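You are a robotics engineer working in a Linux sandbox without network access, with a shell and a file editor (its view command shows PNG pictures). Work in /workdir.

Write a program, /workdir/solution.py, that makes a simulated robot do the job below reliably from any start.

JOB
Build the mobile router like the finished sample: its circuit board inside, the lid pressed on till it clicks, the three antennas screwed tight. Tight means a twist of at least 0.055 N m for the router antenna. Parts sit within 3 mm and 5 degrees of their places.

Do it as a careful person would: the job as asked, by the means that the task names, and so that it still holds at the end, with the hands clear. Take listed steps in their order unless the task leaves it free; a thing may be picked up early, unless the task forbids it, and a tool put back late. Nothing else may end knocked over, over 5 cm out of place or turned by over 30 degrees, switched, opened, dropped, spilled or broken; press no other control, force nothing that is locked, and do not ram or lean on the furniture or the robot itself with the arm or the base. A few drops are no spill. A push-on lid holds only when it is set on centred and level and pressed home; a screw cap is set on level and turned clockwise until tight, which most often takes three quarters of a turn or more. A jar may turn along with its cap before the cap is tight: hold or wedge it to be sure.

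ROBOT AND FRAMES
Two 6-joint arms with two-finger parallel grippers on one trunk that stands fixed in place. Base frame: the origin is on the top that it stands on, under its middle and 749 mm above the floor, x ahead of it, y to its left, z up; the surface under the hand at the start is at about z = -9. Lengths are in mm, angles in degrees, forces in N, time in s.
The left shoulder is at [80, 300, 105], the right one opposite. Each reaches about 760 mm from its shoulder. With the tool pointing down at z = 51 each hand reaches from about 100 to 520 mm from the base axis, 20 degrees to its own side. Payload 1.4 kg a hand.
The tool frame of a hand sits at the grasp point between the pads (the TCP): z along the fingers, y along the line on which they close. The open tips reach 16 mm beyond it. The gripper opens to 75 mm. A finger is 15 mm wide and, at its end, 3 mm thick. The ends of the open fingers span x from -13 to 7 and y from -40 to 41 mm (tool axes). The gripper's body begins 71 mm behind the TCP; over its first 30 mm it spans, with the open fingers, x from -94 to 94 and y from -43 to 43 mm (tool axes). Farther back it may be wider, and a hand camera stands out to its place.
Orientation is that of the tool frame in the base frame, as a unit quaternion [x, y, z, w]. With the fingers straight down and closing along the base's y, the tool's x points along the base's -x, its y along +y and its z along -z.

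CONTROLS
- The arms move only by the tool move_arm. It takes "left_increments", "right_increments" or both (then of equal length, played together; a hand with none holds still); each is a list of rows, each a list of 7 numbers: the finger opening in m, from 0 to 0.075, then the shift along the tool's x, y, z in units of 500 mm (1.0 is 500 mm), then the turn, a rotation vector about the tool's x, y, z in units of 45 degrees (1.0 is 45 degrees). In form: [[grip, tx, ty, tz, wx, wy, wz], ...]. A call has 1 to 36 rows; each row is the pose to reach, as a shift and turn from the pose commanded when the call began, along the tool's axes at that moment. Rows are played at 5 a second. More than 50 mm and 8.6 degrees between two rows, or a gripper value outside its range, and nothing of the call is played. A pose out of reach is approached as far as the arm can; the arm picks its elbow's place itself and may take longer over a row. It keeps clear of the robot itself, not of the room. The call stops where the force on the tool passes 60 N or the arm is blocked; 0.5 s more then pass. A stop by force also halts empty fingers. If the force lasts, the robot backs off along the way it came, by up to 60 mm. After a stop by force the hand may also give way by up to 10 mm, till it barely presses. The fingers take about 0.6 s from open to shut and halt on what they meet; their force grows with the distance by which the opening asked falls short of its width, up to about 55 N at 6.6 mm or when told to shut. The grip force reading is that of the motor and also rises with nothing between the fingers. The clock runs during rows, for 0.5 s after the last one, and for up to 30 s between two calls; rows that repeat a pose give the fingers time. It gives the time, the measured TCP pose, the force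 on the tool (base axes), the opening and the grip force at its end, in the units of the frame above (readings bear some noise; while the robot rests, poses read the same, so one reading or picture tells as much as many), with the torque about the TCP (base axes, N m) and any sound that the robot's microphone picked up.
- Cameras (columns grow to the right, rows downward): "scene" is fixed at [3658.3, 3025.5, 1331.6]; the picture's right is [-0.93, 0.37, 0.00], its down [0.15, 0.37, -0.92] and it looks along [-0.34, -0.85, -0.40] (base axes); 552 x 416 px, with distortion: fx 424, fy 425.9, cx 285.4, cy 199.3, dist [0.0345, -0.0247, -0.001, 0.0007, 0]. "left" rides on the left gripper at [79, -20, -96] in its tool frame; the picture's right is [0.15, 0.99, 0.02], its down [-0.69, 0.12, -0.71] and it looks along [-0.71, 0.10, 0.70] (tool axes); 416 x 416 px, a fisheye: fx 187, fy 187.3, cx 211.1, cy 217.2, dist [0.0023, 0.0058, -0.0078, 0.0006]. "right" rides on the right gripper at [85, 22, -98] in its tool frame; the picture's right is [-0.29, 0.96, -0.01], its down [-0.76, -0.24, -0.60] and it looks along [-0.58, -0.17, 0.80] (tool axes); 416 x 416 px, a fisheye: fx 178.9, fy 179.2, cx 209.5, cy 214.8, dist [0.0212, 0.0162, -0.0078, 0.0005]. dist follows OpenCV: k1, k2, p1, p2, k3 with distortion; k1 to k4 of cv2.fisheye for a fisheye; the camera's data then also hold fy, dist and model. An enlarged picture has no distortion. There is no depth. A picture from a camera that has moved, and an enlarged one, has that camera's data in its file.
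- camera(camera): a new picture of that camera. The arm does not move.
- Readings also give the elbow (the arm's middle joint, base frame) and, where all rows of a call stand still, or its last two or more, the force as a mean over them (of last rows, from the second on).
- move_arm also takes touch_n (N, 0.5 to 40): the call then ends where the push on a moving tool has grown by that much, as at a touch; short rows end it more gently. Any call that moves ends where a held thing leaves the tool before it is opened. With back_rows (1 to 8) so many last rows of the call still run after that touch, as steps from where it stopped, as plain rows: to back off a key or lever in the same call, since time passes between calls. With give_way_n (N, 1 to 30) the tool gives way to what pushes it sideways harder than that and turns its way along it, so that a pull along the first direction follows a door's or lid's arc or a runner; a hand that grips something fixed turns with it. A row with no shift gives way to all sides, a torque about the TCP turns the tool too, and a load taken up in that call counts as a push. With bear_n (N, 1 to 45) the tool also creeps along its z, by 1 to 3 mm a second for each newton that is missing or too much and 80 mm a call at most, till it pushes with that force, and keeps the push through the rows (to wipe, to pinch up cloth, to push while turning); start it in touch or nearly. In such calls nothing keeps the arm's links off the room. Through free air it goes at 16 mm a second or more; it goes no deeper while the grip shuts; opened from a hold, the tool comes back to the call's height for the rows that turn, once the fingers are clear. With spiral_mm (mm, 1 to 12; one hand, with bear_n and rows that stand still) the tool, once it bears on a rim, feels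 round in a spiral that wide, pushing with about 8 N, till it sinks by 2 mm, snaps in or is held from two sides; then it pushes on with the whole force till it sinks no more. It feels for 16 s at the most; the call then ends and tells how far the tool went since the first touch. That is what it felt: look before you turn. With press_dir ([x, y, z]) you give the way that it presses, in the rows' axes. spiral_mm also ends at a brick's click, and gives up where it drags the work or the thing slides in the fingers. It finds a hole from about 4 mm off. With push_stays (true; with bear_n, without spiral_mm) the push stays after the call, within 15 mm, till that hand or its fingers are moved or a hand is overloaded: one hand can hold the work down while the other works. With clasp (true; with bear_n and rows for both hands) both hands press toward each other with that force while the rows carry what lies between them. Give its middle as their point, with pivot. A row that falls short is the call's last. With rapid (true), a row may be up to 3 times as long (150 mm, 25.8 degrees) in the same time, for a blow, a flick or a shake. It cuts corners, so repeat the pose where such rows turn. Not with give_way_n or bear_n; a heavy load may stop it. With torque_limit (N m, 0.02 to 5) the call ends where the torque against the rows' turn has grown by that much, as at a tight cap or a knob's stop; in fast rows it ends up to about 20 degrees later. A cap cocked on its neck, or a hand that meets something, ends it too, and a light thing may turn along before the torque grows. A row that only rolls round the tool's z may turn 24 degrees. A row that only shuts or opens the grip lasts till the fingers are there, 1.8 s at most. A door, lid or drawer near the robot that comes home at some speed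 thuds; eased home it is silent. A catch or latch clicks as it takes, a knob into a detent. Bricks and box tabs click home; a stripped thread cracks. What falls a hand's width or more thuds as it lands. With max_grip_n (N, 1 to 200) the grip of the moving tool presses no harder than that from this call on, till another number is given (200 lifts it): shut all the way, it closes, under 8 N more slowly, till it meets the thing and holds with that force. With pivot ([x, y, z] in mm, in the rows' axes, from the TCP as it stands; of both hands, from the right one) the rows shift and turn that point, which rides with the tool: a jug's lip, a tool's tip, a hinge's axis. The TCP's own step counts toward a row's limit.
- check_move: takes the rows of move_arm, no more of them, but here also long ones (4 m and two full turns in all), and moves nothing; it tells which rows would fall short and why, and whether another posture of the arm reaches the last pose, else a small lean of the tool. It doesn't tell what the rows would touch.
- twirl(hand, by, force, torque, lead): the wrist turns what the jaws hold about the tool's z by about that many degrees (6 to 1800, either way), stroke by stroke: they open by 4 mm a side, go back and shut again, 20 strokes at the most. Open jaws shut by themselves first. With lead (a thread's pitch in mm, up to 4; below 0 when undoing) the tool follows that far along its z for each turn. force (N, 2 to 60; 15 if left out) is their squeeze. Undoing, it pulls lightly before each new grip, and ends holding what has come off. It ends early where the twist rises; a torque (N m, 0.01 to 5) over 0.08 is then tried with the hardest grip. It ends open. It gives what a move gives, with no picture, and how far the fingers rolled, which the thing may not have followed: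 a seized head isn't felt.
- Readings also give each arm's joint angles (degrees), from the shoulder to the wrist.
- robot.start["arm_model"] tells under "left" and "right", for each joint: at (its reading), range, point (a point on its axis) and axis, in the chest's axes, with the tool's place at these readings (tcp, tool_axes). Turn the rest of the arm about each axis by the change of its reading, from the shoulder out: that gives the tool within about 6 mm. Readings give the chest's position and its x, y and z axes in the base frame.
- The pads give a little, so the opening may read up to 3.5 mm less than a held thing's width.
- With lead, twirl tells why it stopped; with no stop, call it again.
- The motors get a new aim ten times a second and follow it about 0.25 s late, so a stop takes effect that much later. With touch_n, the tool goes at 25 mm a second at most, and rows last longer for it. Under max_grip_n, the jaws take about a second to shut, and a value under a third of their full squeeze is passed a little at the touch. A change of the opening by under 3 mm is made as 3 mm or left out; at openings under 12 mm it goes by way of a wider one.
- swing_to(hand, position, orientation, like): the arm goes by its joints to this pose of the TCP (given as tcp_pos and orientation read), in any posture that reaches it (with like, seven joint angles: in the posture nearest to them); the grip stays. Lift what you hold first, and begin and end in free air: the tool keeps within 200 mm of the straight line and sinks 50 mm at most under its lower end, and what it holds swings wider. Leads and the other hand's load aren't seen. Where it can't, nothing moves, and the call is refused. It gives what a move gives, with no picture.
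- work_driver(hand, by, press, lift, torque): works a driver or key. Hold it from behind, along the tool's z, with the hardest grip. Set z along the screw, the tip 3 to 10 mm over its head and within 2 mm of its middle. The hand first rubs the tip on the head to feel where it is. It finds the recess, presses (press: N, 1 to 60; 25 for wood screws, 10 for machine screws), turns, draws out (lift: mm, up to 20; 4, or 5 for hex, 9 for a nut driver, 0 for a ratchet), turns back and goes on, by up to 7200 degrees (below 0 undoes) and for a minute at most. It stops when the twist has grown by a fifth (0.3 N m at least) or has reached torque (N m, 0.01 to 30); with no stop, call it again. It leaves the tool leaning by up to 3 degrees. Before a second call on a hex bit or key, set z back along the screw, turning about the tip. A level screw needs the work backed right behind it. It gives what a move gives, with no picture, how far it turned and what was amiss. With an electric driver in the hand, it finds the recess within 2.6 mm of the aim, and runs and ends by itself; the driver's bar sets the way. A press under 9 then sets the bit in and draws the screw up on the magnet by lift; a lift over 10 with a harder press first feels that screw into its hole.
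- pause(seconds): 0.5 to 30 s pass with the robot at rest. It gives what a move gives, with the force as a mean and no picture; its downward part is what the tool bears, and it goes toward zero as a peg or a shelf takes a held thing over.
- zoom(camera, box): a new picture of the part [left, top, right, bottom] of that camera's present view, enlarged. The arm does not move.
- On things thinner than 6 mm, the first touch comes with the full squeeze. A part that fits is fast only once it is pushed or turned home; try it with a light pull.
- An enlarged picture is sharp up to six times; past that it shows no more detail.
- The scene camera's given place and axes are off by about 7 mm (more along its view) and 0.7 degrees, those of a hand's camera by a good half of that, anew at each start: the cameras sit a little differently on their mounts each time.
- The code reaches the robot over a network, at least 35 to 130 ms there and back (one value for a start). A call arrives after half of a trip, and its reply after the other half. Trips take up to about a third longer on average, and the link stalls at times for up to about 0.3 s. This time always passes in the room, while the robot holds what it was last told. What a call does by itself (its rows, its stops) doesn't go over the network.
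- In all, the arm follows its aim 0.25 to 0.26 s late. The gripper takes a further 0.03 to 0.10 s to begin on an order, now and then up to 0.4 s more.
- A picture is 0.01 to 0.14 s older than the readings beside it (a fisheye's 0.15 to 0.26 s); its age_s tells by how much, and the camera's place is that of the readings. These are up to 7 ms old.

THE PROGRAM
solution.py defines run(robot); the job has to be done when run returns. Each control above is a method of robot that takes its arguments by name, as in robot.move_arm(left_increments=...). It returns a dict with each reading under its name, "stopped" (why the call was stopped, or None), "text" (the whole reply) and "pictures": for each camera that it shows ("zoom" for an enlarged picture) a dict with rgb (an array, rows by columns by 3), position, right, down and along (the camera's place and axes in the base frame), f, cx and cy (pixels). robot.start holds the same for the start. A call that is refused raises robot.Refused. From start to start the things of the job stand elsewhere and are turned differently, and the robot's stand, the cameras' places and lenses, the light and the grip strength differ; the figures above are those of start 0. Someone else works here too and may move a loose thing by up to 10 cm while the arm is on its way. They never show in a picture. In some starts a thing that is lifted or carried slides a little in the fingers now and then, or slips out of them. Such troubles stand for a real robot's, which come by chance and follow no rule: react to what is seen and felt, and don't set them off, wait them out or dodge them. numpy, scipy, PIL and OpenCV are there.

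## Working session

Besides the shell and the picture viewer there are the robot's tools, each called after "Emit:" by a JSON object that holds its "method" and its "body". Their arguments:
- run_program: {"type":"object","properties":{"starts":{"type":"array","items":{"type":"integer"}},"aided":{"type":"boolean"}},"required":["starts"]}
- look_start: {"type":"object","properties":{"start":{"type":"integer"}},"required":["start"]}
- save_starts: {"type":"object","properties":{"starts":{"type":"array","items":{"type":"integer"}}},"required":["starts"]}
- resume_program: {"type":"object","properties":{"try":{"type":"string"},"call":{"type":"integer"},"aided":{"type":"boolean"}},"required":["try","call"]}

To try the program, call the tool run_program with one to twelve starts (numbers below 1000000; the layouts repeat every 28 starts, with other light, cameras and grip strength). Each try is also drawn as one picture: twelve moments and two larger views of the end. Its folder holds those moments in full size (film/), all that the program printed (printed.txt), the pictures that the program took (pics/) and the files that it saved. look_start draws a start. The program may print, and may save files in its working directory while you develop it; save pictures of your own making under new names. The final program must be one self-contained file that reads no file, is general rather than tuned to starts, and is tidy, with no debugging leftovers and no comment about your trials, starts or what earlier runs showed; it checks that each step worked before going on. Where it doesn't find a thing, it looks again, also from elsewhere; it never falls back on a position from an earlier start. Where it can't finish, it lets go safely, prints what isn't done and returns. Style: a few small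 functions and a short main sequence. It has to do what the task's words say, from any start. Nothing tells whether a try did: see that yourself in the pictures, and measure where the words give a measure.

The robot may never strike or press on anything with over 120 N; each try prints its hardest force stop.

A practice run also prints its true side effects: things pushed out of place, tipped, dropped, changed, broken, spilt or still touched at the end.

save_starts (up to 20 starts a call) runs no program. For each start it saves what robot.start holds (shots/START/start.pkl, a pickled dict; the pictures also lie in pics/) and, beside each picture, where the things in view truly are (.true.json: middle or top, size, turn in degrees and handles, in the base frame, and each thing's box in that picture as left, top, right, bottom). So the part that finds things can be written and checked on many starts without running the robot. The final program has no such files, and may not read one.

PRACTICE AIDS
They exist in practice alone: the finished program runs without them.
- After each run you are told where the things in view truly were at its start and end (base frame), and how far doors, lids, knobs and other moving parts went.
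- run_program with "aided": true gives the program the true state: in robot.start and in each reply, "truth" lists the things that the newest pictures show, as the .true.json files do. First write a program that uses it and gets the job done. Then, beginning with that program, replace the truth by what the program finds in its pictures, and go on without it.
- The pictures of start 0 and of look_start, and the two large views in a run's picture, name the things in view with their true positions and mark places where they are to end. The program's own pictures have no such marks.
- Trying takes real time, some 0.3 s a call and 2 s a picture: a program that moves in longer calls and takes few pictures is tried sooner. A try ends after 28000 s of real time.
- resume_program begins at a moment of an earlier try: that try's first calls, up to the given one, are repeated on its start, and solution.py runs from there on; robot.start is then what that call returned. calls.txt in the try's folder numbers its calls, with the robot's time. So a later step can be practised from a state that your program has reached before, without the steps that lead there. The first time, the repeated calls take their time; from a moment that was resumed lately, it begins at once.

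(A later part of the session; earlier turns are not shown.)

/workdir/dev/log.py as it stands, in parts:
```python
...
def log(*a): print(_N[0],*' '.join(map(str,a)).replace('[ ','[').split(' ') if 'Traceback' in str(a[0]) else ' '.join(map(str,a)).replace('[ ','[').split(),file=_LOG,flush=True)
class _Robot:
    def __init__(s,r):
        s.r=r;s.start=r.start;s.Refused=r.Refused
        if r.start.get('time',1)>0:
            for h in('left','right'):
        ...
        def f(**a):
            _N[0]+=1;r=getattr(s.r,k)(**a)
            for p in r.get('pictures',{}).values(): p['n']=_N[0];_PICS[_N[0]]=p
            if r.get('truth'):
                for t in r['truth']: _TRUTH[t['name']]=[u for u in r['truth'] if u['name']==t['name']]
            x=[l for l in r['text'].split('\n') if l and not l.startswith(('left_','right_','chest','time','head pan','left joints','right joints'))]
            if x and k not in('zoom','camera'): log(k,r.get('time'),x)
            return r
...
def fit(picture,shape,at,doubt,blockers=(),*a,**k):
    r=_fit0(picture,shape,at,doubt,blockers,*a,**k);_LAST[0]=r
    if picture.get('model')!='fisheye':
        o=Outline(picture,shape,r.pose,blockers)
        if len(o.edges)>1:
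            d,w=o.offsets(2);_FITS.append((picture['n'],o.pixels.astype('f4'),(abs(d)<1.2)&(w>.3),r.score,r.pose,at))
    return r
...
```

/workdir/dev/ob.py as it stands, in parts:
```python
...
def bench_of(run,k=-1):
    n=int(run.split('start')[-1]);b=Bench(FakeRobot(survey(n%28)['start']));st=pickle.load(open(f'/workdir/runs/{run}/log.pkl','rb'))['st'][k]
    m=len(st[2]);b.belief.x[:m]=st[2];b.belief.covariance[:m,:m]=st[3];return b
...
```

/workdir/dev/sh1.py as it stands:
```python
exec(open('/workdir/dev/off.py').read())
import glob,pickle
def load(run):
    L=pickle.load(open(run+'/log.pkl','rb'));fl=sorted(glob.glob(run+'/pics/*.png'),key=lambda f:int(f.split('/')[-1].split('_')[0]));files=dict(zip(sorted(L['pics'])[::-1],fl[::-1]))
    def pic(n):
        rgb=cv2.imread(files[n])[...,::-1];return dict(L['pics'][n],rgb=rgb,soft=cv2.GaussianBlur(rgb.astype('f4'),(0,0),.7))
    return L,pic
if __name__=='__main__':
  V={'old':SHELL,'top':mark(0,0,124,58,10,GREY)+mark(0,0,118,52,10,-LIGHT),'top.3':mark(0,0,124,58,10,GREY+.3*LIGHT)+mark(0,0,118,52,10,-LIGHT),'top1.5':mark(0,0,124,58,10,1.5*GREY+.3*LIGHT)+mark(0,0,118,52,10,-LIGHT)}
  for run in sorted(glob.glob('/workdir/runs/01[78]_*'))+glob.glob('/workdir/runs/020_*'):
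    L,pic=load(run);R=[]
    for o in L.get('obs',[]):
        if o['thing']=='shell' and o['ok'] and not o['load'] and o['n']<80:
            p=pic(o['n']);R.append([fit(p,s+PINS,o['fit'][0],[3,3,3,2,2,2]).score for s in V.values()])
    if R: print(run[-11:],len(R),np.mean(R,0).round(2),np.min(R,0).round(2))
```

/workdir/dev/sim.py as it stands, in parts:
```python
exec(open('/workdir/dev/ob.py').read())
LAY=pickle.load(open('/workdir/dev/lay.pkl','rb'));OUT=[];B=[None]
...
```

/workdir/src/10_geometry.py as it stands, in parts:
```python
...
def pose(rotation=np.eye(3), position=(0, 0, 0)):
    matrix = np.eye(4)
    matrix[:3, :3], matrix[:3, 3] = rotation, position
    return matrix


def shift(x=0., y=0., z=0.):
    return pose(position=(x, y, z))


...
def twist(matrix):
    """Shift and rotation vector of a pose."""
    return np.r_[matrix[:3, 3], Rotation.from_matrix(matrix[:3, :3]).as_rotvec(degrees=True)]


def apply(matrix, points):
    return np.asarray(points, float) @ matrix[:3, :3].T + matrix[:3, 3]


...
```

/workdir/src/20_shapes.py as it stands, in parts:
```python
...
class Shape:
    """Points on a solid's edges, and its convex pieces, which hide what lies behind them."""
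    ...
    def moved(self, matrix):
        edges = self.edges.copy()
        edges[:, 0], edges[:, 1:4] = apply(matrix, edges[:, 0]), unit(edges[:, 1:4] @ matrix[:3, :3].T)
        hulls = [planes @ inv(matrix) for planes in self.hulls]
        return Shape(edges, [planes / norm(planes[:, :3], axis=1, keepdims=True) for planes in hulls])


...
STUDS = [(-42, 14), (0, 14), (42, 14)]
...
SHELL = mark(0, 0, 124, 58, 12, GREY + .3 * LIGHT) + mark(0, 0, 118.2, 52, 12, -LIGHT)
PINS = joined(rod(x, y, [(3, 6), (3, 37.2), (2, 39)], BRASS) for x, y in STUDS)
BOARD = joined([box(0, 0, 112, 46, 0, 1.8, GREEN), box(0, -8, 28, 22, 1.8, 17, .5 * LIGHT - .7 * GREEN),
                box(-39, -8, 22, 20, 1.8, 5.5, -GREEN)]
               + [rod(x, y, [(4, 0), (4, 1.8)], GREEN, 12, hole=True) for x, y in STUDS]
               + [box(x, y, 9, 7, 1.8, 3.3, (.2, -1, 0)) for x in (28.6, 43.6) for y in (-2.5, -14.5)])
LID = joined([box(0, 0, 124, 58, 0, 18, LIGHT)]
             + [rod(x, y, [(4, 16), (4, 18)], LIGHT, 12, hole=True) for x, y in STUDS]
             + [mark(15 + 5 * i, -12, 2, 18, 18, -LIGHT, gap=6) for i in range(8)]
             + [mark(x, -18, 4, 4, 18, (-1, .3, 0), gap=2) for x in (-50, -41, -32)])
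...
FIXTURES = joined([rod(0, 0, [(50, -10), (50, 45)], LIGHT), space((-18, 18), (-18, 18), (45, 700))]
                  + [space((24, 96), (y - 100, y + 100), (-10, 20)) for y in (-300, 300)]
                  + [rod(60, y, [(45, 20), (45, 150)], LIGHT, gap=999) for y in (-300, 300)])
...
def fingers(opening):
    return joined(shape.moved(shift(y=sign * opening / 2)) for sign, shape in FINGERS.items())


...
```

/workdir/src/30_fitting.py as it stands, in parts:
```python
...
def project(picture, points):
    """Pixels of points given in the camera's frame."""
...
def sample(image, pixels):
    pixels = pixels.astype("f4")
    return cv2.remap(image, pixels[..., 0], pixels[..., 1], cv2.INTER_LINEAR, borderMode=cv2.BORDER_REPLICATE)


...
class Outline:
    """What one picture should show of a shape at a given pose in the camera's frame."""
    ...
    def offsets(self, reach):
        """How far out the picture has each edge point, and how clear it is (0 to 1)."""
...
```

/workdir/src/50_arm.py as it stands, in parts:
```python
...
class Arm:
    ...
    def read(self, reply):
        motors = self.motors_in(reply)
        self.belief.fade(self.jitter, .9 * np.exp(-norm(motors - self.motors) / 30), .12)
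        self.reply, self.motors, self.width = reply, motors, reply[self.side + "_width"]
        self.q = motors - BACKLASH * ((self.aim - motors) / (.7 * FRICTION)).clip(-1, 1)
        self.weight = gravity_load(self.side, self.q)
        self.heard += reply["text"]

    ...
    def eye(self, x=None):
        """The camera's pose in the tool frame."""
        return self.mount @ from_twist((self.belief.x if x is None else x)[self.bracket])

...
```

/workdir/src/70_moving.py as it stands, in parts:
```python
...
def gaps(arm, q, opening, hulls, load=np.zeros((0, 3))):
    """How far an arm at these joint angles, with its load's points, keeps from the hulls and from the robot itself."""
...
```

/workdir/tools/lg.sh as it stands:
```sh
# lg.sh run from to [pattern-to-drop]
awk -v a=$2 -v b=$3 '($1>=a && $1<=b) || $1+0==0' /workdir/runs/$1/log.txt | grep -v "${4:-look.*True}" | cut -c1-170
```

```bash
cd /workdir && sh tools/lg.sh 033_start15 0 50 'ADM\|check_move' | grep -v '^ \|^$' | grep -v 'sample\|holder' | head -14; grep ADM runs/033_start15/log.txt | head -3; sed -n 91,97p runs/033_start11/calls.txt | cut -c1-100; cat tools/show.py | head -20; python3 tools/show.py runs/033_start11 3 1 r90 r92 r97
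```

```text
23 look l lid True 1.00/236 [150 -29 72] d [3.5 -4.7 0.3]
27 look l shell True 0.79/221 [356 -31 -2] d [-2.5 1.4 -0.2]
30 look l shell True 0.84/282 [356 -29 -2] d [-0.4 1.1 0. ]
36 look r lid True 0.78/185 [145 -28 71] d [-3.5 -0.8 -0.6]
37 look r shell True 0.81/231 [349 -34 -3] d [-3.3 -2.1 -0.5]
40 look r lid True 1.00/237 [136 -28 70] d [-6.1 -0.3 -1. ]
41 look r shell True 0.75/241 [342 -39 -4] d [-0.3 -0.3 -0. ]
44 look r lid True 1.00/206 [135 -28 69] d [-0.7 -0.1 -0.1]
47 look r shell True 0.78/235 [341 -40 -4] d [-0.4 -1. -0.1]
48 >> insert_board []
<run_path>.Trouble: no hand can get at the board
During handling of the above exception, another exception occurred:
Traceback (most recent call last):
SystemError
49 ADM l 90 0 [-6. 166.] True
50 ADM l 90 12 [-6. 165.] True
51 ADM l 90 -12 [-9. 167.] True
91 85.7 s move_arm
92 85.8 s zoom
93 88.6 s move_arm
94 89.5 s move_arm
95 90.7 s move_arm
96 92.8 s move_arm
97 92.9 s zoom
import os
if os.path.exists('/workdir/v/t.jpg'): os.remove('/workdir/v/t.jpg')
import sys,glob,pickle,cv2,numpy as np
sys.path.insert(0,'/workdir/tools');from plot import grid
# show.py rundir cols scale calls... (call numbers or a-b; suffix r = raw)
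run=glob.glob('/workdir/runs/'+sys.argv[1])[0];cols,k=int(sys.argv[2]),float(sys.argv[3]);L=pickle.load(open(run+'/log.pkl','rb'));ims=[]
fl=sorted(glob.glob(run+'/pics/*.png'),key=lambda f:int(f.split('/')[-1].split('_')[0]));files=dict(zip(sorted(L['pics'])[::-1],fl[::-1]));off=0
for a in sys.argv[4:]:
    raw=a.endswith('r');r=[int(x) for x in a.rstrip('r').split('-')]
    for n in range(r[0],r[-1]+1):
        if n not in L['pics']: continue
        im=cv2.resize(cv2.imread(files[n+off]),None,fx=k,fy=k,interpolation=cv2.INTER_CUBIC if k>1 else cv2.INTER_AREA);F=[f for f in L['fits'] if f[0]==n]
        if len(F)>3: F=[max(F,key=lambda f:f[3])]
        for f in F*(not raw):
            for p,g in zip(f[1],f[2]): cv2.circle(im,tuple(np.round(((p+.5)*k-.5)*8).astype(int)),6,(255,0,255) if g else (255,255,0),-1,cv2.LINE_AA,3)
        cv2.putText(im,f'{n} '+' '.join('%.2f'%f[3] for f in F),(3,14),0,.5,(0,255,255),1);ims.append(im)
cv2.imwrite('/workdir/v/t.jpg',grid(ims,cols),[cv2.IMWRITE_JPEG_QUALITY,92])Traceback (most recent call last):
  File "/workdir/tools/show.py", line 6, in <module>
    run=glob.glob('/workdir/runs/'+sys.argv[1])[0];cols,k=int(sys.argv[2]),float(sys.argv[3]);L=pickle.load(open(run+'/log.pkl','rb'));ims=[]
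        ~~~~~~~~~~~~~~~~~~~~~~~~~~~~~~~~~~~~~~~^^^
IndexError: list index out of range
```

View /workdir/v/t.jpg

```text
The path /workdir/v/t.jpg does not exist. Please provide a valid path.
```

```bash
cd /workdir && python3 tools/show.py 033_start11 3 1 90r 92r 97r; grep '^48 ' runs/033_start15/log.txt | tail -1
```

```text
48 sample [410 276 -91] board [433 329 -1] lid [135 -29 69] holder [276 138 35] shell [341 -40 -4] scale [1.01 -4.76]
```

View /workdir/v/t.jpg

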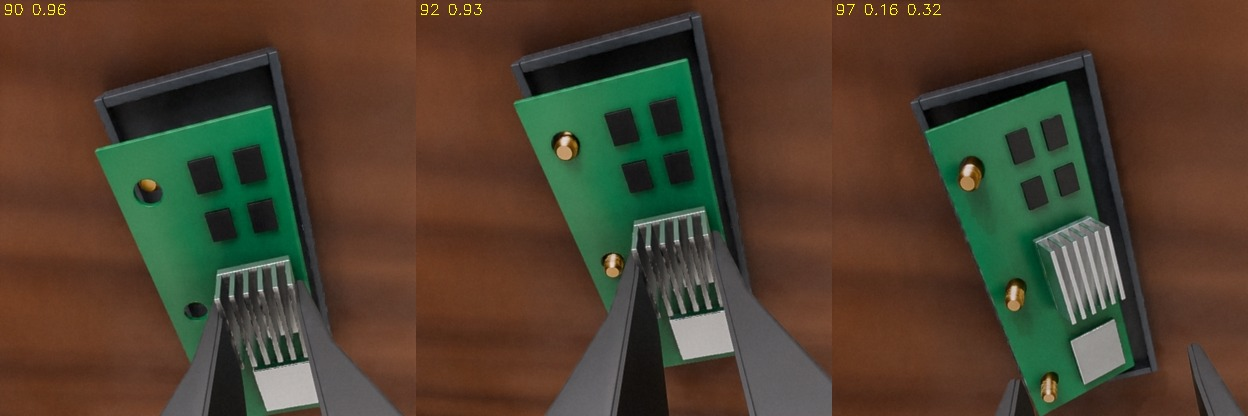

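```bash
cd /workdir && grep 'look . board' runs/033_start15/log.txt | head -5; python3 - <<'E'
import pickle
L=pickle.load(open('/workdir/runs/033_start15/log.pkl','rb'))
print([(f[0],round(float(f[3]),2),len(f[1])) for f in L['fits'] if 10<f[0]<23])
E
sh tools/lg.sh 033_start17 100 119 'check_move' | tail -7; sh tools/lg.sh 033_start17 405 425 'check_move' | tail -9; python3 tools/show.py 033_start17 3 .8 108 115; cp v/t.jpg v/a.jpg;  python3 tools/show.py 033_start15 4 .8 12-16; python3 -c "
import cv2,numpy as np
a,b=cv2.imread('/workdir/v/a.jpg'),cv2.imread('/workdir/v/t.jpg');w=max(a.shape[1],b.shape[1]);p=lambda x:np.pad(x,((0,0),(0,w-x.shape[1]),(0,0)));cv2.imwrite('/workdir/v/t.jpg',np.r_[p(a),p(b)])"
```

```text
[(13, 0.9, 415), (13, 0.31, 379), (14, 0.56, 96), (14, 0.43, 133), (15, 0.5, 124), (15, 0.45, 144), (18, 0.88, 416), (18, 0.89, 416), (19, 0.83, 237), (19, 0.58, 238), (20, 0.97, 216), (20, 0.97, 216)]
110 look r board True 0.89/186 [187 -324 -106] d [0. 0.2 0. ]
112 look r board True 0.92/193 [187 -324 -106] d [-0.1 0.3 0.1]
114 look r board True 0.88/185 [187 -323 -106] d [0. 0.1 0. ]
116 look r board True 0.88/184 [187 -323 -106] d [-0. 0.1 -0.1]
116 aligned 1 calls 29 [1.6 0.4 2. -0.4 -1.3 0.1]
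118 TROUBLE the right fingers missed
118 >> recover []
410 look r shell True 0.94/90 [371 -124 -77] d [0. -0. -0.]
412 look r shell True 0.96/90 [371 -124 -77] d [0. 0.1 -0. ]
414 look r shell True 0.97/93 [371 -124 -77] d [0. -0. 0.]
414 aligned 0.5 calls 7 [-0.2 0.6 -1.7 -0. -0.1 0.2]
415 dip 6.4 [-1.9 -0.8 -8.9] [-1.4, -1.3, 0.5]
416 measure 0.77 [-0.1 0. -0.1 0.1 0.1 0. ]
420 >> lies_on_router ['right', 'board']
421 measure 0.84 [0.7 5.4 -0.2 0.1 0.1 0.3]
421 >> lay_lid_on []
```

View /workdir/v/t.jpg

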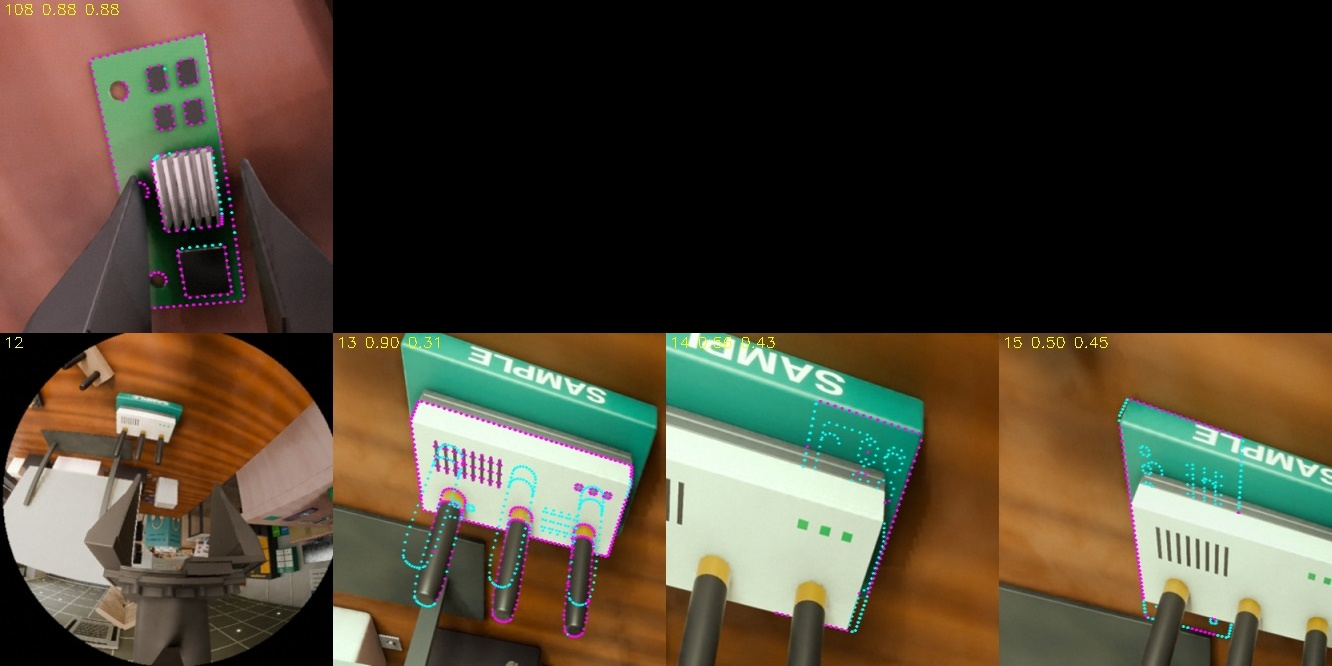

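```bash
cd /workdir && python3 - <<'E'
import json,glob
S={}
for f in glob.glob('shots/*/pics/*.true.json')[:60]:
    d=json.load(open(f));d=d if isinstance(d,list) else d.get('things',d)
    for t in d: S.setdefault(t['name'],t.get('size'))
print(S)
E
sh tools/lg.sh 033_start0 812 821 xx; sh tools/lg.sh 033_start1 372 380 xx; sh tools/lg.sh 033_start14 760 770 xx; python3 tools/show.py 033_start0 4 .8 816 817 820; cp v/t.jpg v/a.jpg;  python3 tools/show.py 033_start1 4 .8 375 376 379; cat > tools/cat2.py <<'E'
import cv2,numpy as np
a,b=cv2.imread('/workdir/v/a.jpg'),cv2.imread('/workdir/v/t.jpg');w=max(a.shape[0],b.shape[0]);p=lambda x:np.pad(x,((0,w-x.shape[0]),(0,0),(0,0)));t=lambda x:x[:,:np.nonzero(x.max((0,2))>20)[0][-1]+1];cv2.imwrite('/workdir/v/t.jpg',np.concatenate([p(t(a)),p(t(b))],1))
E
python3 tools/cat2.py
```

```text
{'router bottom shell': [127.0, 59.0, 40.0], 'router circuit board': [114.0, 47.0, 17.0], 'router lid': [127.0, 59.0, 18.0], 'router antenna': [14.0, 14.0, 84.0], 'antenna holder': [133.0, 41.0, 25.0], 'price card': [86.0, 54.0, 1.0]}
813 stroke l 228.0 -2 5 2 3 0 -1 -2 0 1 1 1 0 1 -1 2 -3 -2
816 look l shell False 0.31/90 [186 -43 -20] d [0. 0. 0.]
817 look l shell False 0.27/83 [188 -32 -34] d [0. 0. 0.]
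818 look l shell False 0.24/80 [192 -22 -48] d [0. 0. 0.]
819 look l shell False 0.24/80 [192 -22 -48] d [0. 0. 0.]
820 look l shell False 0.28/89 [192 -22 -48] d [0. 0. 0.]
820 TROUBLE the shell is not where it was
820 >> recover []
372 stroke l 222.0 -6 -2 1 2 3 3 3 3 2 3 3 1 1 6 1 2 6 3
375 look l shell False 0.37/99 [299 73 74] d [0. 0. 0.]
376 look l shell False 0.30/75 [288 74 60] d [0. 0. 0.]
377 look l shell False 0.29/76 [278 77 46] d [0. 0. 0.]
378 look l shell False 0.29/76 [278 77 46] d [0. 0. 0.]
379 look l shell False 0.27/69 [278 77 46] d [0. 0. 0.]
379 TROUBLE the shell is not where it was
379 >> recover []
762 stroke l 12.0 6 12 16
765 look l shell False 0.29/92 [165 0 -106] d [0. 0. 0.]
766 look l shell False 0.19/51 [175 -1 -120] d [0. 0. 0.]
767 look l shell False 0.11/31 [185 -4 -134] d [0. 0. 0.]
768 look l shell False 0.12/34 [185 -4 -134] d [0. 0. 0.]
769 look l shell False 0.37/100 [185 -4 -134] d [0. 0. 0.]
769 TROUBLE the shell is not where it was
769 >> recover []
```

View /workdir/v/t.jpg

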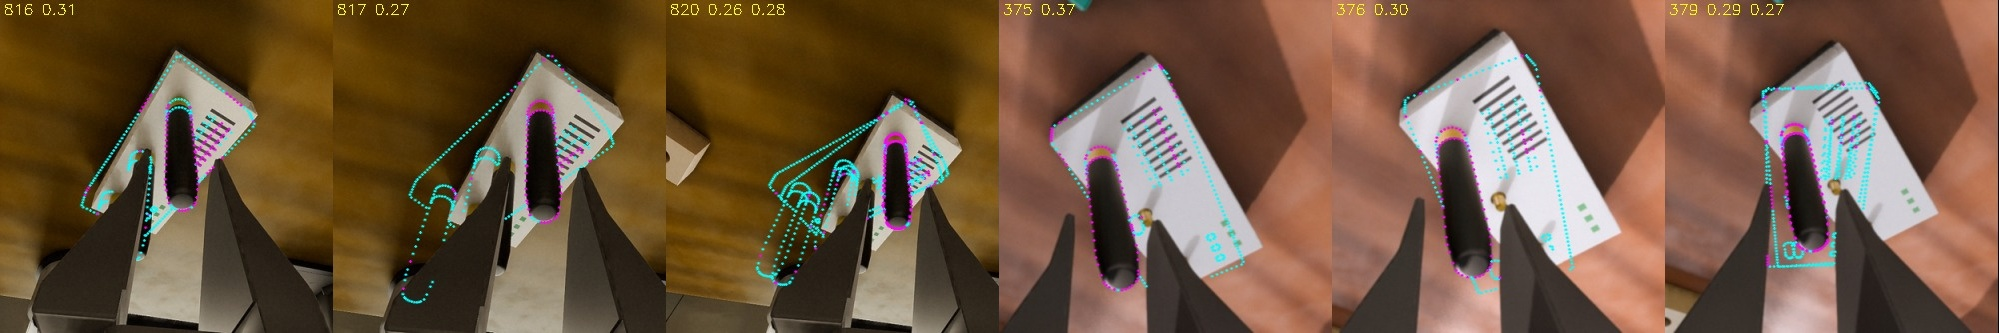

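```bash
cd /workdir && sh tools/lg.sh 033_start13 219 248 'check_move' | tail -15; echo; sh tools/lg.sh 033_start0 270 296 'check_move' | tail -6; echo; sh tools/lg.sh 033_start18 70 80 'check_move'|tail -6; sh tools/lg.sh 033_start18 160 176 'check_move' | tail -9; grep -h 'dip\|aligned 0.5' runs/033_start7/log.txt | sed -n 3,16p | cut -c1-70
```

```text
236 look l shell True 0.84/178 [171 -58 159] d [0. 0. 0.]
236 aligned 2 calls 10 [-0.3 -0.3 2.1 0.3 -0. -0.1]
238 press [0.3, 1.0, 8.1] [171.3 -55. 39.1]
239 press [0.2, 0.3, 14.2] [172.1 -54.8 38.5]
240 press [0.0, -0.5, 21.1] [171.1 -55.3 38. ]
241 press [0.0, 0.6, 26.3] [171.6 -55.2 37.2]
242 press [-0.5, 2.9, 28.9] [170.3 -53.2 32.6]
243 press [0.0, 1.2, 36.0] [170.5 -53.4 32.1]
244 press [-0.6, 1.4, 40.0] [170.8 -53.7 31.4]
245 press [-0.7, 1.6, 46.0] [170.6 -53.9 31. ]
246 press [-1.6, 2.5, 50.6] [171. -54. 30.8]
247 move_arm 203.9 ['heard: snap', 'stops so far: 1, the hardest at 84 N', 'stopped in row 2 (left hand): the force on the tool passed its limit at 84 N (the readings are
247 TROUBLE the left arm stopped: stopped in row 2 (left hand): the force on the tool passed its limit at 84 N (the readings are from after the stop); the commanded pose 
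247 >> recover []
248 move_arm 205.0 ['stops so far: 1, the hardest at 84 N']

292 press [1.5, 0.4, 19.3] [ 93.8 -157.8 41.4]
293 press [1.1, 0.1, 23.7] [ 92.7 -158.4 40.7]
294 press [0.7, 1.5, 28.0] [ 92.7 -159.3 39.7]
295 move_arm 293.8 ["right hand out of reach, approached as far as the arm can: row 2 (row 2: the arm would meet the robot's body; short by 3.0 mm and 1.0 degrees)"]
295 TROUBLE the right arm stopped: out of reach
295 >> recover []

70 aligned 1 calls 1 [0.6 0. 0.5 0.3 0.2 -0. ]
74 measure 0.87 [-0.1 -0.3 -0.2 -0.1 0.2 0.1]
74 >> lower_onto_studs ['right']
77 measure 0.42 [-2.5 -4.2 -2.3 2.1 3.5 1.8]
78 measure 0.91 [-0. -0.4 -10.6 -1. -0.5 -0.1]
80 look r shell True 0.94/315 [203 -12 8] d [0. -0.2 0. ]
165 aligned 1 calls 1 [0.3 -0.6 0.4 0.4 0. -0.1]
169 measure 0.36 [-2.7 -2.1 -0.6 2.1 4.5 0.7]
170 measure 1.00 [ 0.2 -1. -14.1 -1. 0.2 0.1]
170 >> lower_onto_studs ['right']
172 measure 1.00 [0.1 0. -0.1 -0.1 -0.1 0. ]
174 look r shell True 0.81/424 [203 -13 8] d [0.3 -0.8 0.1]
175 move_arm 131.1 ['stopped in row 7 (right hand): the held thing left the tool; the commanded pose is now the measured one']
175 TROUBLE the right arm stopped: the lid slipped out
175 >> recover []
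227 aligned 0.5 calls 1 [0.2 0.3 1.5 0.3 -0.4 -0.2]
228 dip 9.5 [-0. -0.6 -3.1] [-4.8, -4.5, 5.2]
238 aligned 0.5 calls 1 [0.1 -0.4 0.8 0.3 -0.3 -0.1]
239 dip 8.8 [-0.1 -0.6 -2.2] [-5.0, -5.1, 4.0]
250 aligned 0.5 calls 3 [-0.1 -0.4 1.3 -0.1 -0.5 -0. ]
251 dip 9.3 [-0.3 -0.1 -2.5] [-4.5, -2.9, 4.5]
260 aligned 0.5 calls 1 [-0.1 -0.3 1.6 -0.3 0.5 0.2]
261 dip 9.6 [-0.3 -0.7 -3.5] [-2.7, -2.6, 4.5]
273 aligned 0.5 calls 3 [0. -0.1 1.5 -0.5 -0.2 0. ]
274 dip 9.5 [-0. -0.9 -2.6] [-4.8, -4.6, 3.8]
290 aligned 0.5 calls 6 [0.3 -0.5 0.5 0.1 -0. 0.3]
291 dip 8.5 [-0.5 -0.2 -2.1] [-4.0, -3.8, 4.7]
395 aligned 0.5 calls 4 [0.3 -0.6 -0.6 -0.1 -0.1 0. ]
396 dip 7.4 [1. 0.7 -1.8] [-2.9, -3.1, 5.6]
```

```bash
cd /workdir && sh tools/lg.sh 033_start7 219 240 'check_move' | cut -c1-75; python3 tools/show.py 033_start7 4 1 223 229r 240r 262r; grep -h -A1 'lies_on_router' runs/033_start*/log.txt | grep -A1 lid | grep measure | cut -d' ' -f3- | head -8
```

```text
219 measure 1.00 [-0.2 0.9 -0. -0.2 0. -0.1]
219 >> lower_onto_studs ['right']
221 measure 1.00 [-0.3 0.1 -0.3 0. 0.3 0.4]
223 look r shell True 0.72/307 [330 -24 -149] d [0.8 0.4 0.2]
225 measure 1.00 [0. 0. 0. 0. 0. 0.]
225 aligned 2.5 calls 0 [-1. 0.7 0.9 -0. 0.6 -0.2]
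227 aligned 0.5 calls 1 [0.2 0.3 1.5 0.3 -0.4 -0.2]
228 dip 9.5 [-0. -0.6 -3.1] [-4.8, -4.5, 5.2]
229 measure 1.00 [-0. 0. -0. 0. 0. 0.]
231 measure 1.00 [0. -0. 0. -0.1 -0. -0. ]
233 look r shell True 0.72/304 [330 -24 -148] d [0.1 0.3 0. ]
235 measure 1.00 [-0.1 0. -0.1 0.2 0. -0. ]
236 aligned 2.5 calls 1 [-0.4 -0.2 1.4 0.3 -0.1 0.1]
238 aligned 0.5 calls 1 [0.1 -0.4 0.8 0.3 -0.3 -0.1]
239 dip 8.8 [-0.1 -0.6 -2.2] [-5.0, -5.1, 4.0]
240 measure 1.00 [0. -0. 0.1 -0.1 -0. 0. ]
1.00 [0.1 0.3 1.9 1.6 -0.1 0.2]
0.98 [-0.6 -0.8 -0.1 -0.3 -0. -0.9]
1.00 [-0.5 -5. 0.6 -0.1 0.1 -1.8]
0.99 [1.4 3.3 2.4 2.5 -0. 0. ]
1.00 [1.3 -0.8 -0.1 -0.1 -0.1 0.1]
1.00 [0.2 -0.1 -0.3 -0.1 0.1 -0.1]
0.26 [5.8 -5.3 -0.1 2.9 -0.1 0.1]
0.26 [5.6 -4.8 0.7 3.5 -0.3 0. ]
```

View /workdir/v/t.jpg

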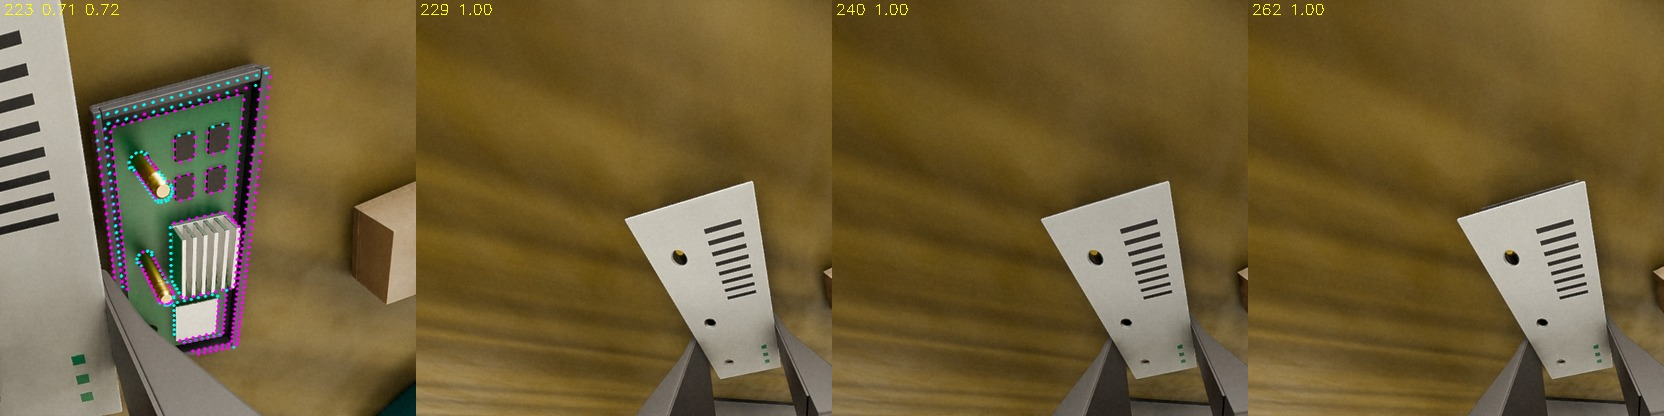

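```bash
cd /workdir && awk '$1>700 && $1<990' runs/033_start1/log.txt | grep 'dip\|aligned 0.5\|>>' | cut -c1-70; grep -n 'dip' runs/033_start0/log.txt | cut -d: -f2| cut -c1-60
```

```text
749 >> set_antenna []
749 >> pull_antenna ['left']
759 >> lower_onto_studs ['left']
774 aligned 0.5 calls 5 [-0.2 -0.5 -0.4 0.1 0.1 -0.1]
775 dip 7.8 [-0.6 0.9 -4.8] [-1.4, 1.7, 3.5]
793 aligned 0.5 calls 9 [0.6 0.1 0.5 0.3 -0.5 0. ]
794 dip 8.6 [-0.9 1.4 -6.3] [-1.4, 1.9, 2.7]
804 aligned 0.5 calls 1 [-0.3 0.3 1. -0.1 0.1 -0. ]
805 dip 9.2 [-1.2 1.2 -6.3] [-2.0, 3.7, 2.9]
829 aligned 0.5 calls 15 [-0. 0.1 1.1 0.2 -0.2 0. ]
830 dip 9.3 [-1.5 1.5 -7. ] [-1.7, 3.3, 1.9]
854 aligned 0.5 calls 15 [-0.1 -0.3 1.7 -0. 0.2 -0.1]
855 dip 9.8 [-1.1 1.5 -7.2] [-2.3, 2.1, 3.4]
867 aligned 0.5 calls 3 [0.3 -0.4 0.7 -0.5 0. 0.1]
868 dip 8.8 [-1.9 0.6 -6.2] [-1.4, 2.8, 2.0]
870 >> recover []
877 >> set_antenna []
877 >> lower_onto_studs ['left']
896 aligned 0.5 calls 11 [-0.5 -0. 0.4 -0.2 0.1 0.2]
897 dip 8.5 [-0.3 1.2 -5.5] [-1.0, 3.5, 3.3]
915 aligned 0.5 calls 9 [0.3 0.6 1.1 0.2 -0. 0. ]
916 dip 9.3 [-0.7 1.3 -6.4] [-1.3, 2.2, 3.4]
934 aligned 0.5 calls 9 [-0.5 0.3 0.4 0.1 0.4 0. ]
935 dip 8.5 [-0.5 1.2 -6.3] [-1.3, 2.3, 3.7]
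953 aligned 0.5 calls 9 [0.4 0.3 0.9 -0.1 -0.1 0.1]
954 dip 9.0 [-1.4 1.9 -10.6] [-1.1, 1.1, 0.0]
959 >> tighten []
85 dip 6.8 [-0.3 -3.4 -8.6] [0.2, -1.6, 2.0]
171 dip 8.0 [-0.6 0.5 -1.9] [-0.2, -3.1, 8.6]
212 dip 8.8 [-1.1 1.1 -2.4] [-1.5, -3.3, 9.2]
253 dip 7.8 [-2.7 -4.3 -7.5] [-0.3, -1.5, 1.7]
399 dip 6.5 [-1.4 1.1 -7.9] [-1.4, 5.7, 0.4]
590 dip 8.6 [-1.9 2.1 -10.3] [-2.9, 4.8, 0.8]
781 dip 8.8 [-2.4 1.6 -10.2] [-3.8, 5.5, 0.0]
```

```bash
cd /workdir && sh tools/lg.sh 033_start1 788 796 xx | cut -c1-80; python3 tools/show.py 033_start1 4 1 793 795r 831r 955r
```

```text
789 look l shell True 0.85/245 [259 80 41] d [-0. 0.1 0. ]
791 look l shell True 0.83/242 [259 79 41] d [-0. -0.1 0. ]
793 look l shell True 0.83/243 [259 80 41] d [-0. 0. 0.]
793 aligned 0.5 calls 9 [0.6 0.1 0.5 0.3 -0.5 0. ]
794 dip 8.6 [-0.9 1.4 -6.3] [-1.4, 1.9, 2.7]
795 measure 0.81 [-0.1 0. 0.2 0. -0.1 0.1]
```

View /workdir/v/t.jpg

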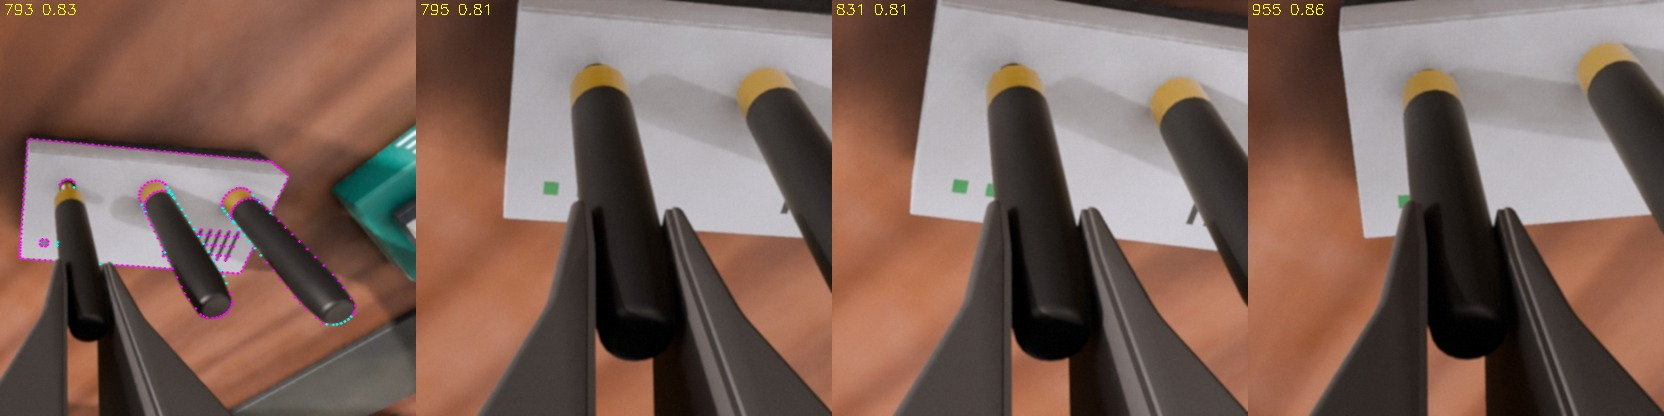

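```bash
cd /workdir && cat > tools/dips.py <<'E'
import glob,re,sys
for d in sorted(sum((glob.glob(f'runs/{r}_start*') for r in sys.argv[1:]),[])):
    o=[];st=''
    for l in open(d+'/log.txt'):
        if re.search('>> (insert|lay_lid|set_ant)',l): o.append(dict(i='B',l='L',s='A')[l.split()[2][0]])
        m=re.search(r'dip ([\d.]+) \[(.*?)\]',l)
        if m: h=float(m[1])-4.5+float(m[2].split()[2]);o.append('%.1f'%h if h>-3.3 else '+')
    s=' '.join(o).replace(' +','+')
    if re.search(r'\d',s): print(d[5:],s)
E
python3 tools/dips.py 030 031 033
```

```text
031_start10 B B+ L 3.1 2.3 2.0 2.4 2.0 2.0 L 2.0 1.8 1.8 2.2 1.8 1.9 L+ A+ A+ A+
031_start6 B 0.6 0.2 0.4 -0.4 0.4 -0.1 B -0.1+ L L+ A+ A+ A+
033_start0 B+ L 1.6 1.9+ A+ A+ A+
033_start1 B+ L L+ A+ A+ A -1.5 -2.2 -1.6 -2.2 -1.9 -1.9 A -1.5 -1.6 -2.3+
033_start12 B -3.1 L+ A+ A+ A+
033_start7 B+ L 1.9 2.1 2.3 1.6 2.4 1.9 L 1.1 1.2+ A+ A+ A+
```

```bash
cd /workdir && cat dev/ob.py | head -12 | cut -c1-260; cat > /tmp/h.py <<'E'
exec(open('/workdir/dev/ob.py').read())
sys.path.insert(0,'/workdir/tools');from plot import grid
def pics(run):
    run='/workdir/runs/'+run;L=pickle.load(open(run+'/log.pkl','rb'));fl=sorted(glob.glob(run+'/pics/*.png'),key=lambda f:int(f.split('/')[-1].split('_')[0]));files=dict(zip(sorted(L['pics'])[::-1],fl[::-1]))
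    return L,files
ims=[]
for run,ns in (('033_start7',(229,252,262,275,292)),('033_start0',(172,213)),('031_start10',None)):
    L,files=pics(run)
    ns=ns or [int(l.split()[0])+1 for l in open('/workdir/runs/'+run+'/log.txt') if ' dip ' in l][1:4]
    for n in ns:
        F=[f for f in L['fits'] if f[0]==n]
        if not F: continue
        at=max(F,key=lambda f:f[3])[4];im=cv2.imread(files[n]);col=[];eye=inv(at)[:3,3]
        for sx,sy in sorted(STUDS,key=lambda s:abs(s[0]-eye[0]))[:2]:
            y,x=np.mgrid[6:-6:-.1,-6:6:.1];P=np.stack([x+sx,y+sy,x*0+18],-1);col.append(sample(im,project(L['pics'][n],apply(at,P))))
        c=np.concatenate(col);cv2.putText(c,str(n),(2,12),0,.4,(0,0,255));ims.append(c);print(n,eye.round(),end=';')
cv2.imwrite('/workdir/v/t.jpg',np.concatenate(ims,1))
E
python3 /tmp/h.py
```

```text
exec(open('/workdir/dev/sh1.py').read().split("if __name__")[0])
class FakeRobot:
    class Refused(Exception): pass
    def __init__(s,start): s.start=start
def bench_of(run,k=-1):
    n=int(run.split('start')[-1]);b=Bench(FakeRobot(survey(n%28)['start']));st=pickle.load(open(f'/workdir/runs/{run}/log.pkl','rb'))['st'][k]
    m=len(st[2]);b.belief.x[:m]=st[2];b.belief.covariance[:m,:m]=st[3];return b
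def views_of(run):
    b=bench_of(run,0);out=[]
    for a in b.arms: b.belief.x[a.jitter]=0
    d=survey(int(run.split('start')[-1]))
    es=[dict(kind='view',side=a.side,q=a.q,pic=d['start']['pictures'][a.side]) for a in b.arms]
229 [ 56. -20. 107.];252 [ 56. -20. 107.];262 [ 55. -20. 107.];275 [ 55. -20. 107.];292 [ 55. -20. 107.];172 [-73.  19. 116.];213 [-72.  19. 116.];
```

View /workdir/v/t.jpg

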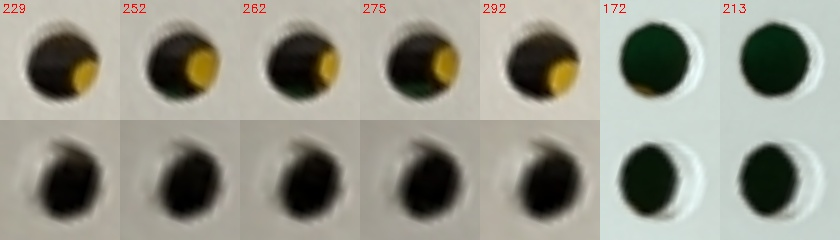

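```bash
cd /workdir && cat > /tmp/h2.py <<'E'
exec(open('/workdir/dev/ob.py').read())
for s in (0,7,11,13,14,18):
    run=f'/workdir/runs/033_start{s}';L=pickle.load(open(run+'/log.pkl','rb'));T=open(run+'/log.txt').read().split('\n')
    n0=[int(l.split()[0]) for l in T if '>> lower_onto' in l];n1=[int(l.split()[0]) for l in T if ' dip ' in l]
    for k in (0,1):
        O=[o for o in L['obs'] if n0[k]<o['n']<(min(n for n in n1 if n>n0[k])+k*45*(s in(0,7)) if max(n1)>n0[k] else 0)][:3];out=[]
        for o in O:
            at=[f for f in L['fits'] if f[0]==o['n']][0][5];out.append(f"{o['n']} {o['fit'][1]:.2f} "+' '.join('%.1f'%v for v in twist(inv(at)@o['fit'][0])))
        print(s,'BL'[k],' | '.join(out))
E
python3 /tmp/h2.py; python3 - <<'E'
import pickle,numpy as np
np.set_printoptions(precision=1,suppress=True)
for s,a,b in((7,222,228),(0,150,171)):
  for m in pickle.load(open(f'/workdir/runs/033_start{s}/log.pkl','rb'))['mov']:
    if a<=m['n']<=b and (s or m['n']<156 or m['n']>168): print(m['n'],m['q'],m['aims'][-1]-m['q'])
E
```

```text
0 B 73 0.90 0.3 -1.1 0.4 0.2 0.1 -0.0 | 76 0.95 0.1 0.5 -0.3 -0.1 -0.1 0.3 | 78 0.94 -0.3 -0.5 -0.3 -0.1 -0.0 -0.1
0 L 135 0.84 -3.3 -2.0 -1.4 0.2 -0.5 0.1 | 176 0.82 0.2 -0.5 -1.1 0.0 -0.3 -0.2
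7 B 93 0.79 -0.0 -0.9 -1.1 0.0 0.0 -0.2 | 96 0.97 0.1 -0.3 -0.2 -0.1 -0.0 0.1 | 98 0.96 0.2 -0.4 0.4 -0.1 -0.1 0.1
7 L 223 0.72 -0.5 0.0 -1.2 0.1 0.3 -0.1 | 233 0.72 0.1 -0.4 -1.6 0.0 0.3 -0.3 | 244 0.71 0.7 -0.1 -0.3 0.2 -0.3 -0.1
11 B 79 0.95 -0.2 0.2 0.4 0.0 -0.1 -0.1 | 82 0.94 0.4 -0.8 -0.3 0.0 0.2 0.1 | 84 0.90 0.1 -0.0 -0.6 -0.0 0.0 -0.1
222 [35.2 28.8 81.5 71.4  0.6  0.6] [-0.   1.2  0.6 -0.7 -0.4  0.5]
224 [43.5 42.2 60.2 78.9  0.4  8.8] [ 0.7  1.2 -1.3  1.1 -0.2  0.5]
226 [43.7 42.9 63.7 75.   0.5  9. ] [ 0.1  1.   1.1 -0.9 -0.4 -0.3]
227 [43.7 43.5 63.2 75.6  0.5  8.9] [ 0.   0.7  0.4 -0.7 -0.7 -0.6]
228 [43.6 44.3 62.8 75.9  0.4  8.9] [ 0.1  2.6  0.3 -0.4  0.1  0. ]
150 [ 58.  -17.7 132.8  59.9  -0.9  43.2] [-0.2 -0.2 -0.1  2.5 -0.8 -1.3]
151 [ 57.7 -17.7 132.8  59.9  -0.9  43.3] [ 0.3 -0.1 -0.1  2.5  0.7 -0. ]
152 [ 58.  -17.7 132.8  59.9  -0.9  43.3] [-0.2 -0.2 -0.1  2.5 -0.7 -0.8]
153 [ 57.8 -17.7 132.8  59.9  -0.9  43.2] [ 0.2 -0.1 -0.1  2.5  0.6 -0.8]
154 [ 58.3 -15.8 137.   54.6  -1.3  44.4] [ 0.6  1.2  0.4  0.5  0.7 -0.5]
155 [ 58.6 -15.7 136.9  54.8  -1.   44.4] [-0.3 -0.2 -0.   0.9  0.9 -1.3]
169 [ 58.6 -15.6 136.9  54.9  -1.   44.4] [ 0.  -0.2 -0.1  1.6  1.7 -1.8]
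170 [ 58.6 -15.6 136.9  54.9  -1.   44.4] [-0.  -0.2 -0.1  1.6  1.7 -1.8]
171 [ 58.6 -13.5 136.2  55.2  -1.3  44.2] [-0.   2.3  0.6 -0.3  0.3  0.2]Traceback (most recent call last):
  File "/tmp/h2.py", line 6, in <module>
    O=[o for o in L['obs'] if n0[k]<o['n']<(min(n for n in n1 if n>n0[k])+k*45*(s in(0,7)) if max(n1)>n0[k] else 0)][:3];out=[]
                              ~~^^^
IndexError: list index out of range
```

```bash
cd /workdir && cat >> dev/ob.py <<'E'
def pic_of(run,n):
    run='/workdir/runs/'+run;L=pickle.load(open(run+'/log.pkl','rb'));fl=sorted(glob.glob(run+'/pics/*.png'),key=lambda f:int(f.split('/')[-1].split('_')[0]));files=dict(zip(sorted(L['pics'])[::-1],fl[::-1]))
    rgb=cv2.imread(files[n])[...,::-1].copy();return dict(L['pics'][n],rgb=rgb,soft=cv2.GaussianBlur(rgb.astype('f4'),(0,0),.7)),[f for f in L['fits'] if f[0]==n]
def draw(p,shape,at,k=1,blockers=()):
    im=cv2.resize(p['rgb'][...,::-1],None,fx=k,fy=k,interpolation=cv2.INTER_CUBIC);o=Outline(p,shape,at,blockers);d,w=o.offsets(2)
    for q,g in zip(o.pixels,(abs(d)<1.2)&(w>.3)): cv2.circle(im,tuple(np.round(((q+.5)*k-.5)*8).astype(int)),6,(255,0,255) if g else (255,255,0),-1,cv2.LINE_AA,3)
    return im
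E
cat > /tmp/h3.py <<'E'
exec(open('/workdir/dev/ob.py').read())
b=bench_of('033_start0');print(gaps(b.arms[1],np.array([58,-17.7,132.8,59.9,-.9,43]),58,FIXTURES.hulls))
p,F=pic_of('033_start7',223);at=F[0][4]
for name,s in (('shell',SHELL),('pins',PINS),('both',SHELL+PINS),('board',BOARD.moved(shift(z=6)))):
    r=fit(p,Shape(s.edges,(PINS+BOARD.moved(shift(z=6))).hulls),at,(4,4,4 if name!='pins' else .1,.3,.3,2));print(name,round(r.score,2),twist(inv(at)@r.pose).round(1))
cv2.imwrite('/workdir/v/t.jpg',draw(p,SHELL+PINS+BOARD.moved(shift(z=6)),at,3)[170:720,240:850])
E
python3 /tmp/h3.py; grep -A1 'lies_on' runs/033_start7/log.txt | grep measure; grep scale runs/033_start7/log.txt | sed 's/.*scale//'
```

```text
(np.float64(27.76168025525274), np.float64(18.19579903952733))
shell 0.73 [ 2.   0.6  1.6  0.   0.1 -0. ]
pins 0.47 [ 0.9  0.2  0.  -0.   0.  -0.4]
both 0.67 [ 2.   0.6  1.5 -0.   0.1 -0.1]
board 0.67 [-0.2 -0.2 -0.4  0.   0.1 -0.1]
111 measure 0.81 [0.3 1.6 -0.5 -0.5 -0.5 -0.6]
434 measure 0.99 [-0.1 -0.1 -0.1 0.1 0.1 -0.1]
 [1. -4.25]
 [1. -4.63]
 [1. -4.69]
 [1. -4.71]
 [1. -4.51]
```

View /workdir/v/t.jpg

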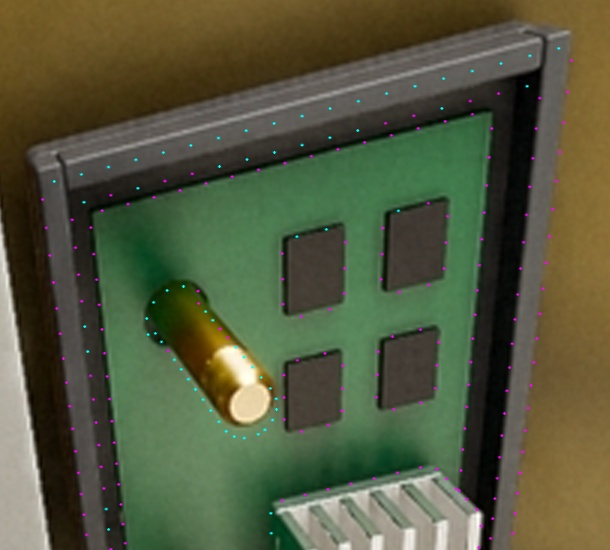

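```bash
cd /workdir && cat > /tmp/h4.py <<'E'
exec(open('/workdir/dev/ob.py').read())
TOP=Shape(PINS.edges[PINS.edges[:,0,2]>24],PINS.hulls)
for run in ['033_start%d'%s for s in (0,1,7,12,13,14,17,18)]+['031_start10','031_start2','031_start4','031_start8']:
    T=open('/workdir/runs/'+run+'/log.txt').read();T=T[T.index('>> lay_lid'):];T=T[T.index('>> lower_onto'):];n=int([l for l in T.split('\n') if 'shell True' in l][0].split()[0])
    p,F=pic_of(run,n);at=max(F,key=lambda f:f[3])[4];o=[]
    m=[l for l in T.split('\n') if 'measure' in l][0];lid=max(pic_of(run,int(m.split()[0]))[1],key=lambda f:f[3])[4];bl=LID.moved(lid).hulls+fingers(58).moved(inv(bench_of(run).arms['right' in T[:40]].eye())).hulls if run[:3]=='033' else LID.moved(lid).hulls
    H=Shape((),BOARD.moved(shift(z=6)).hulls)
    for s in (SHELL+PINS+H,SHELL+TOP+H):
        r=fit(p,s,at,(4,4,3,.5,.5,2),bl);o.append('%.2f %s'%(r.score,twist(inv(at)@r.pose)[[0,1,2,5]].round(1)))
    b=fit(p,BOARD+Shape((),PINS.hulls),r.pose@shift(z=6),(3,3,3,.1,.1,2),bl);t=fit(p,TOP,r.pose,(3,3,.01,.01,.01,.01),bl)
    print(run[-9:],*o,'board',twist(inv(r.pose)@b.pose)[:3].round(1),'pins %.2f'%t.score,twist(inv(r.pose)@t.pose)[:2].round(1))
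E
python3 /tmp/h4.py | tr -s ' '
```

```text
33_start0 0.85 [ 0.1 -0.1 0.2 -0. ] 0.84 [ 0.1 -0.1 0.2 -0. ] board [-0.3 0.6 6.1] pins 0.71 [ 0.4 -0.1]Traceback (most recent call last):
  File "/tmp/h4.py", line 6, in <module>
    m=[l for l in T.split('\n') if 'measure' in l][0];lid=max(pic_of(run,int(m.split()[0]))[1],key=lambda f:f[3])[4];bl=LID.moved(lid).hulls+fingers(58).moved(inv(bench_of(run).arms['right' in T[:40]].eye())).hulls if run[:3]=='033' else LID.moved(lid).hulls
                                                              ~~~~~~^^^^^^^^^^^^^^^^^^^^^^^
  File "<string>", line 19, in pic_of
KeyError: 164
```

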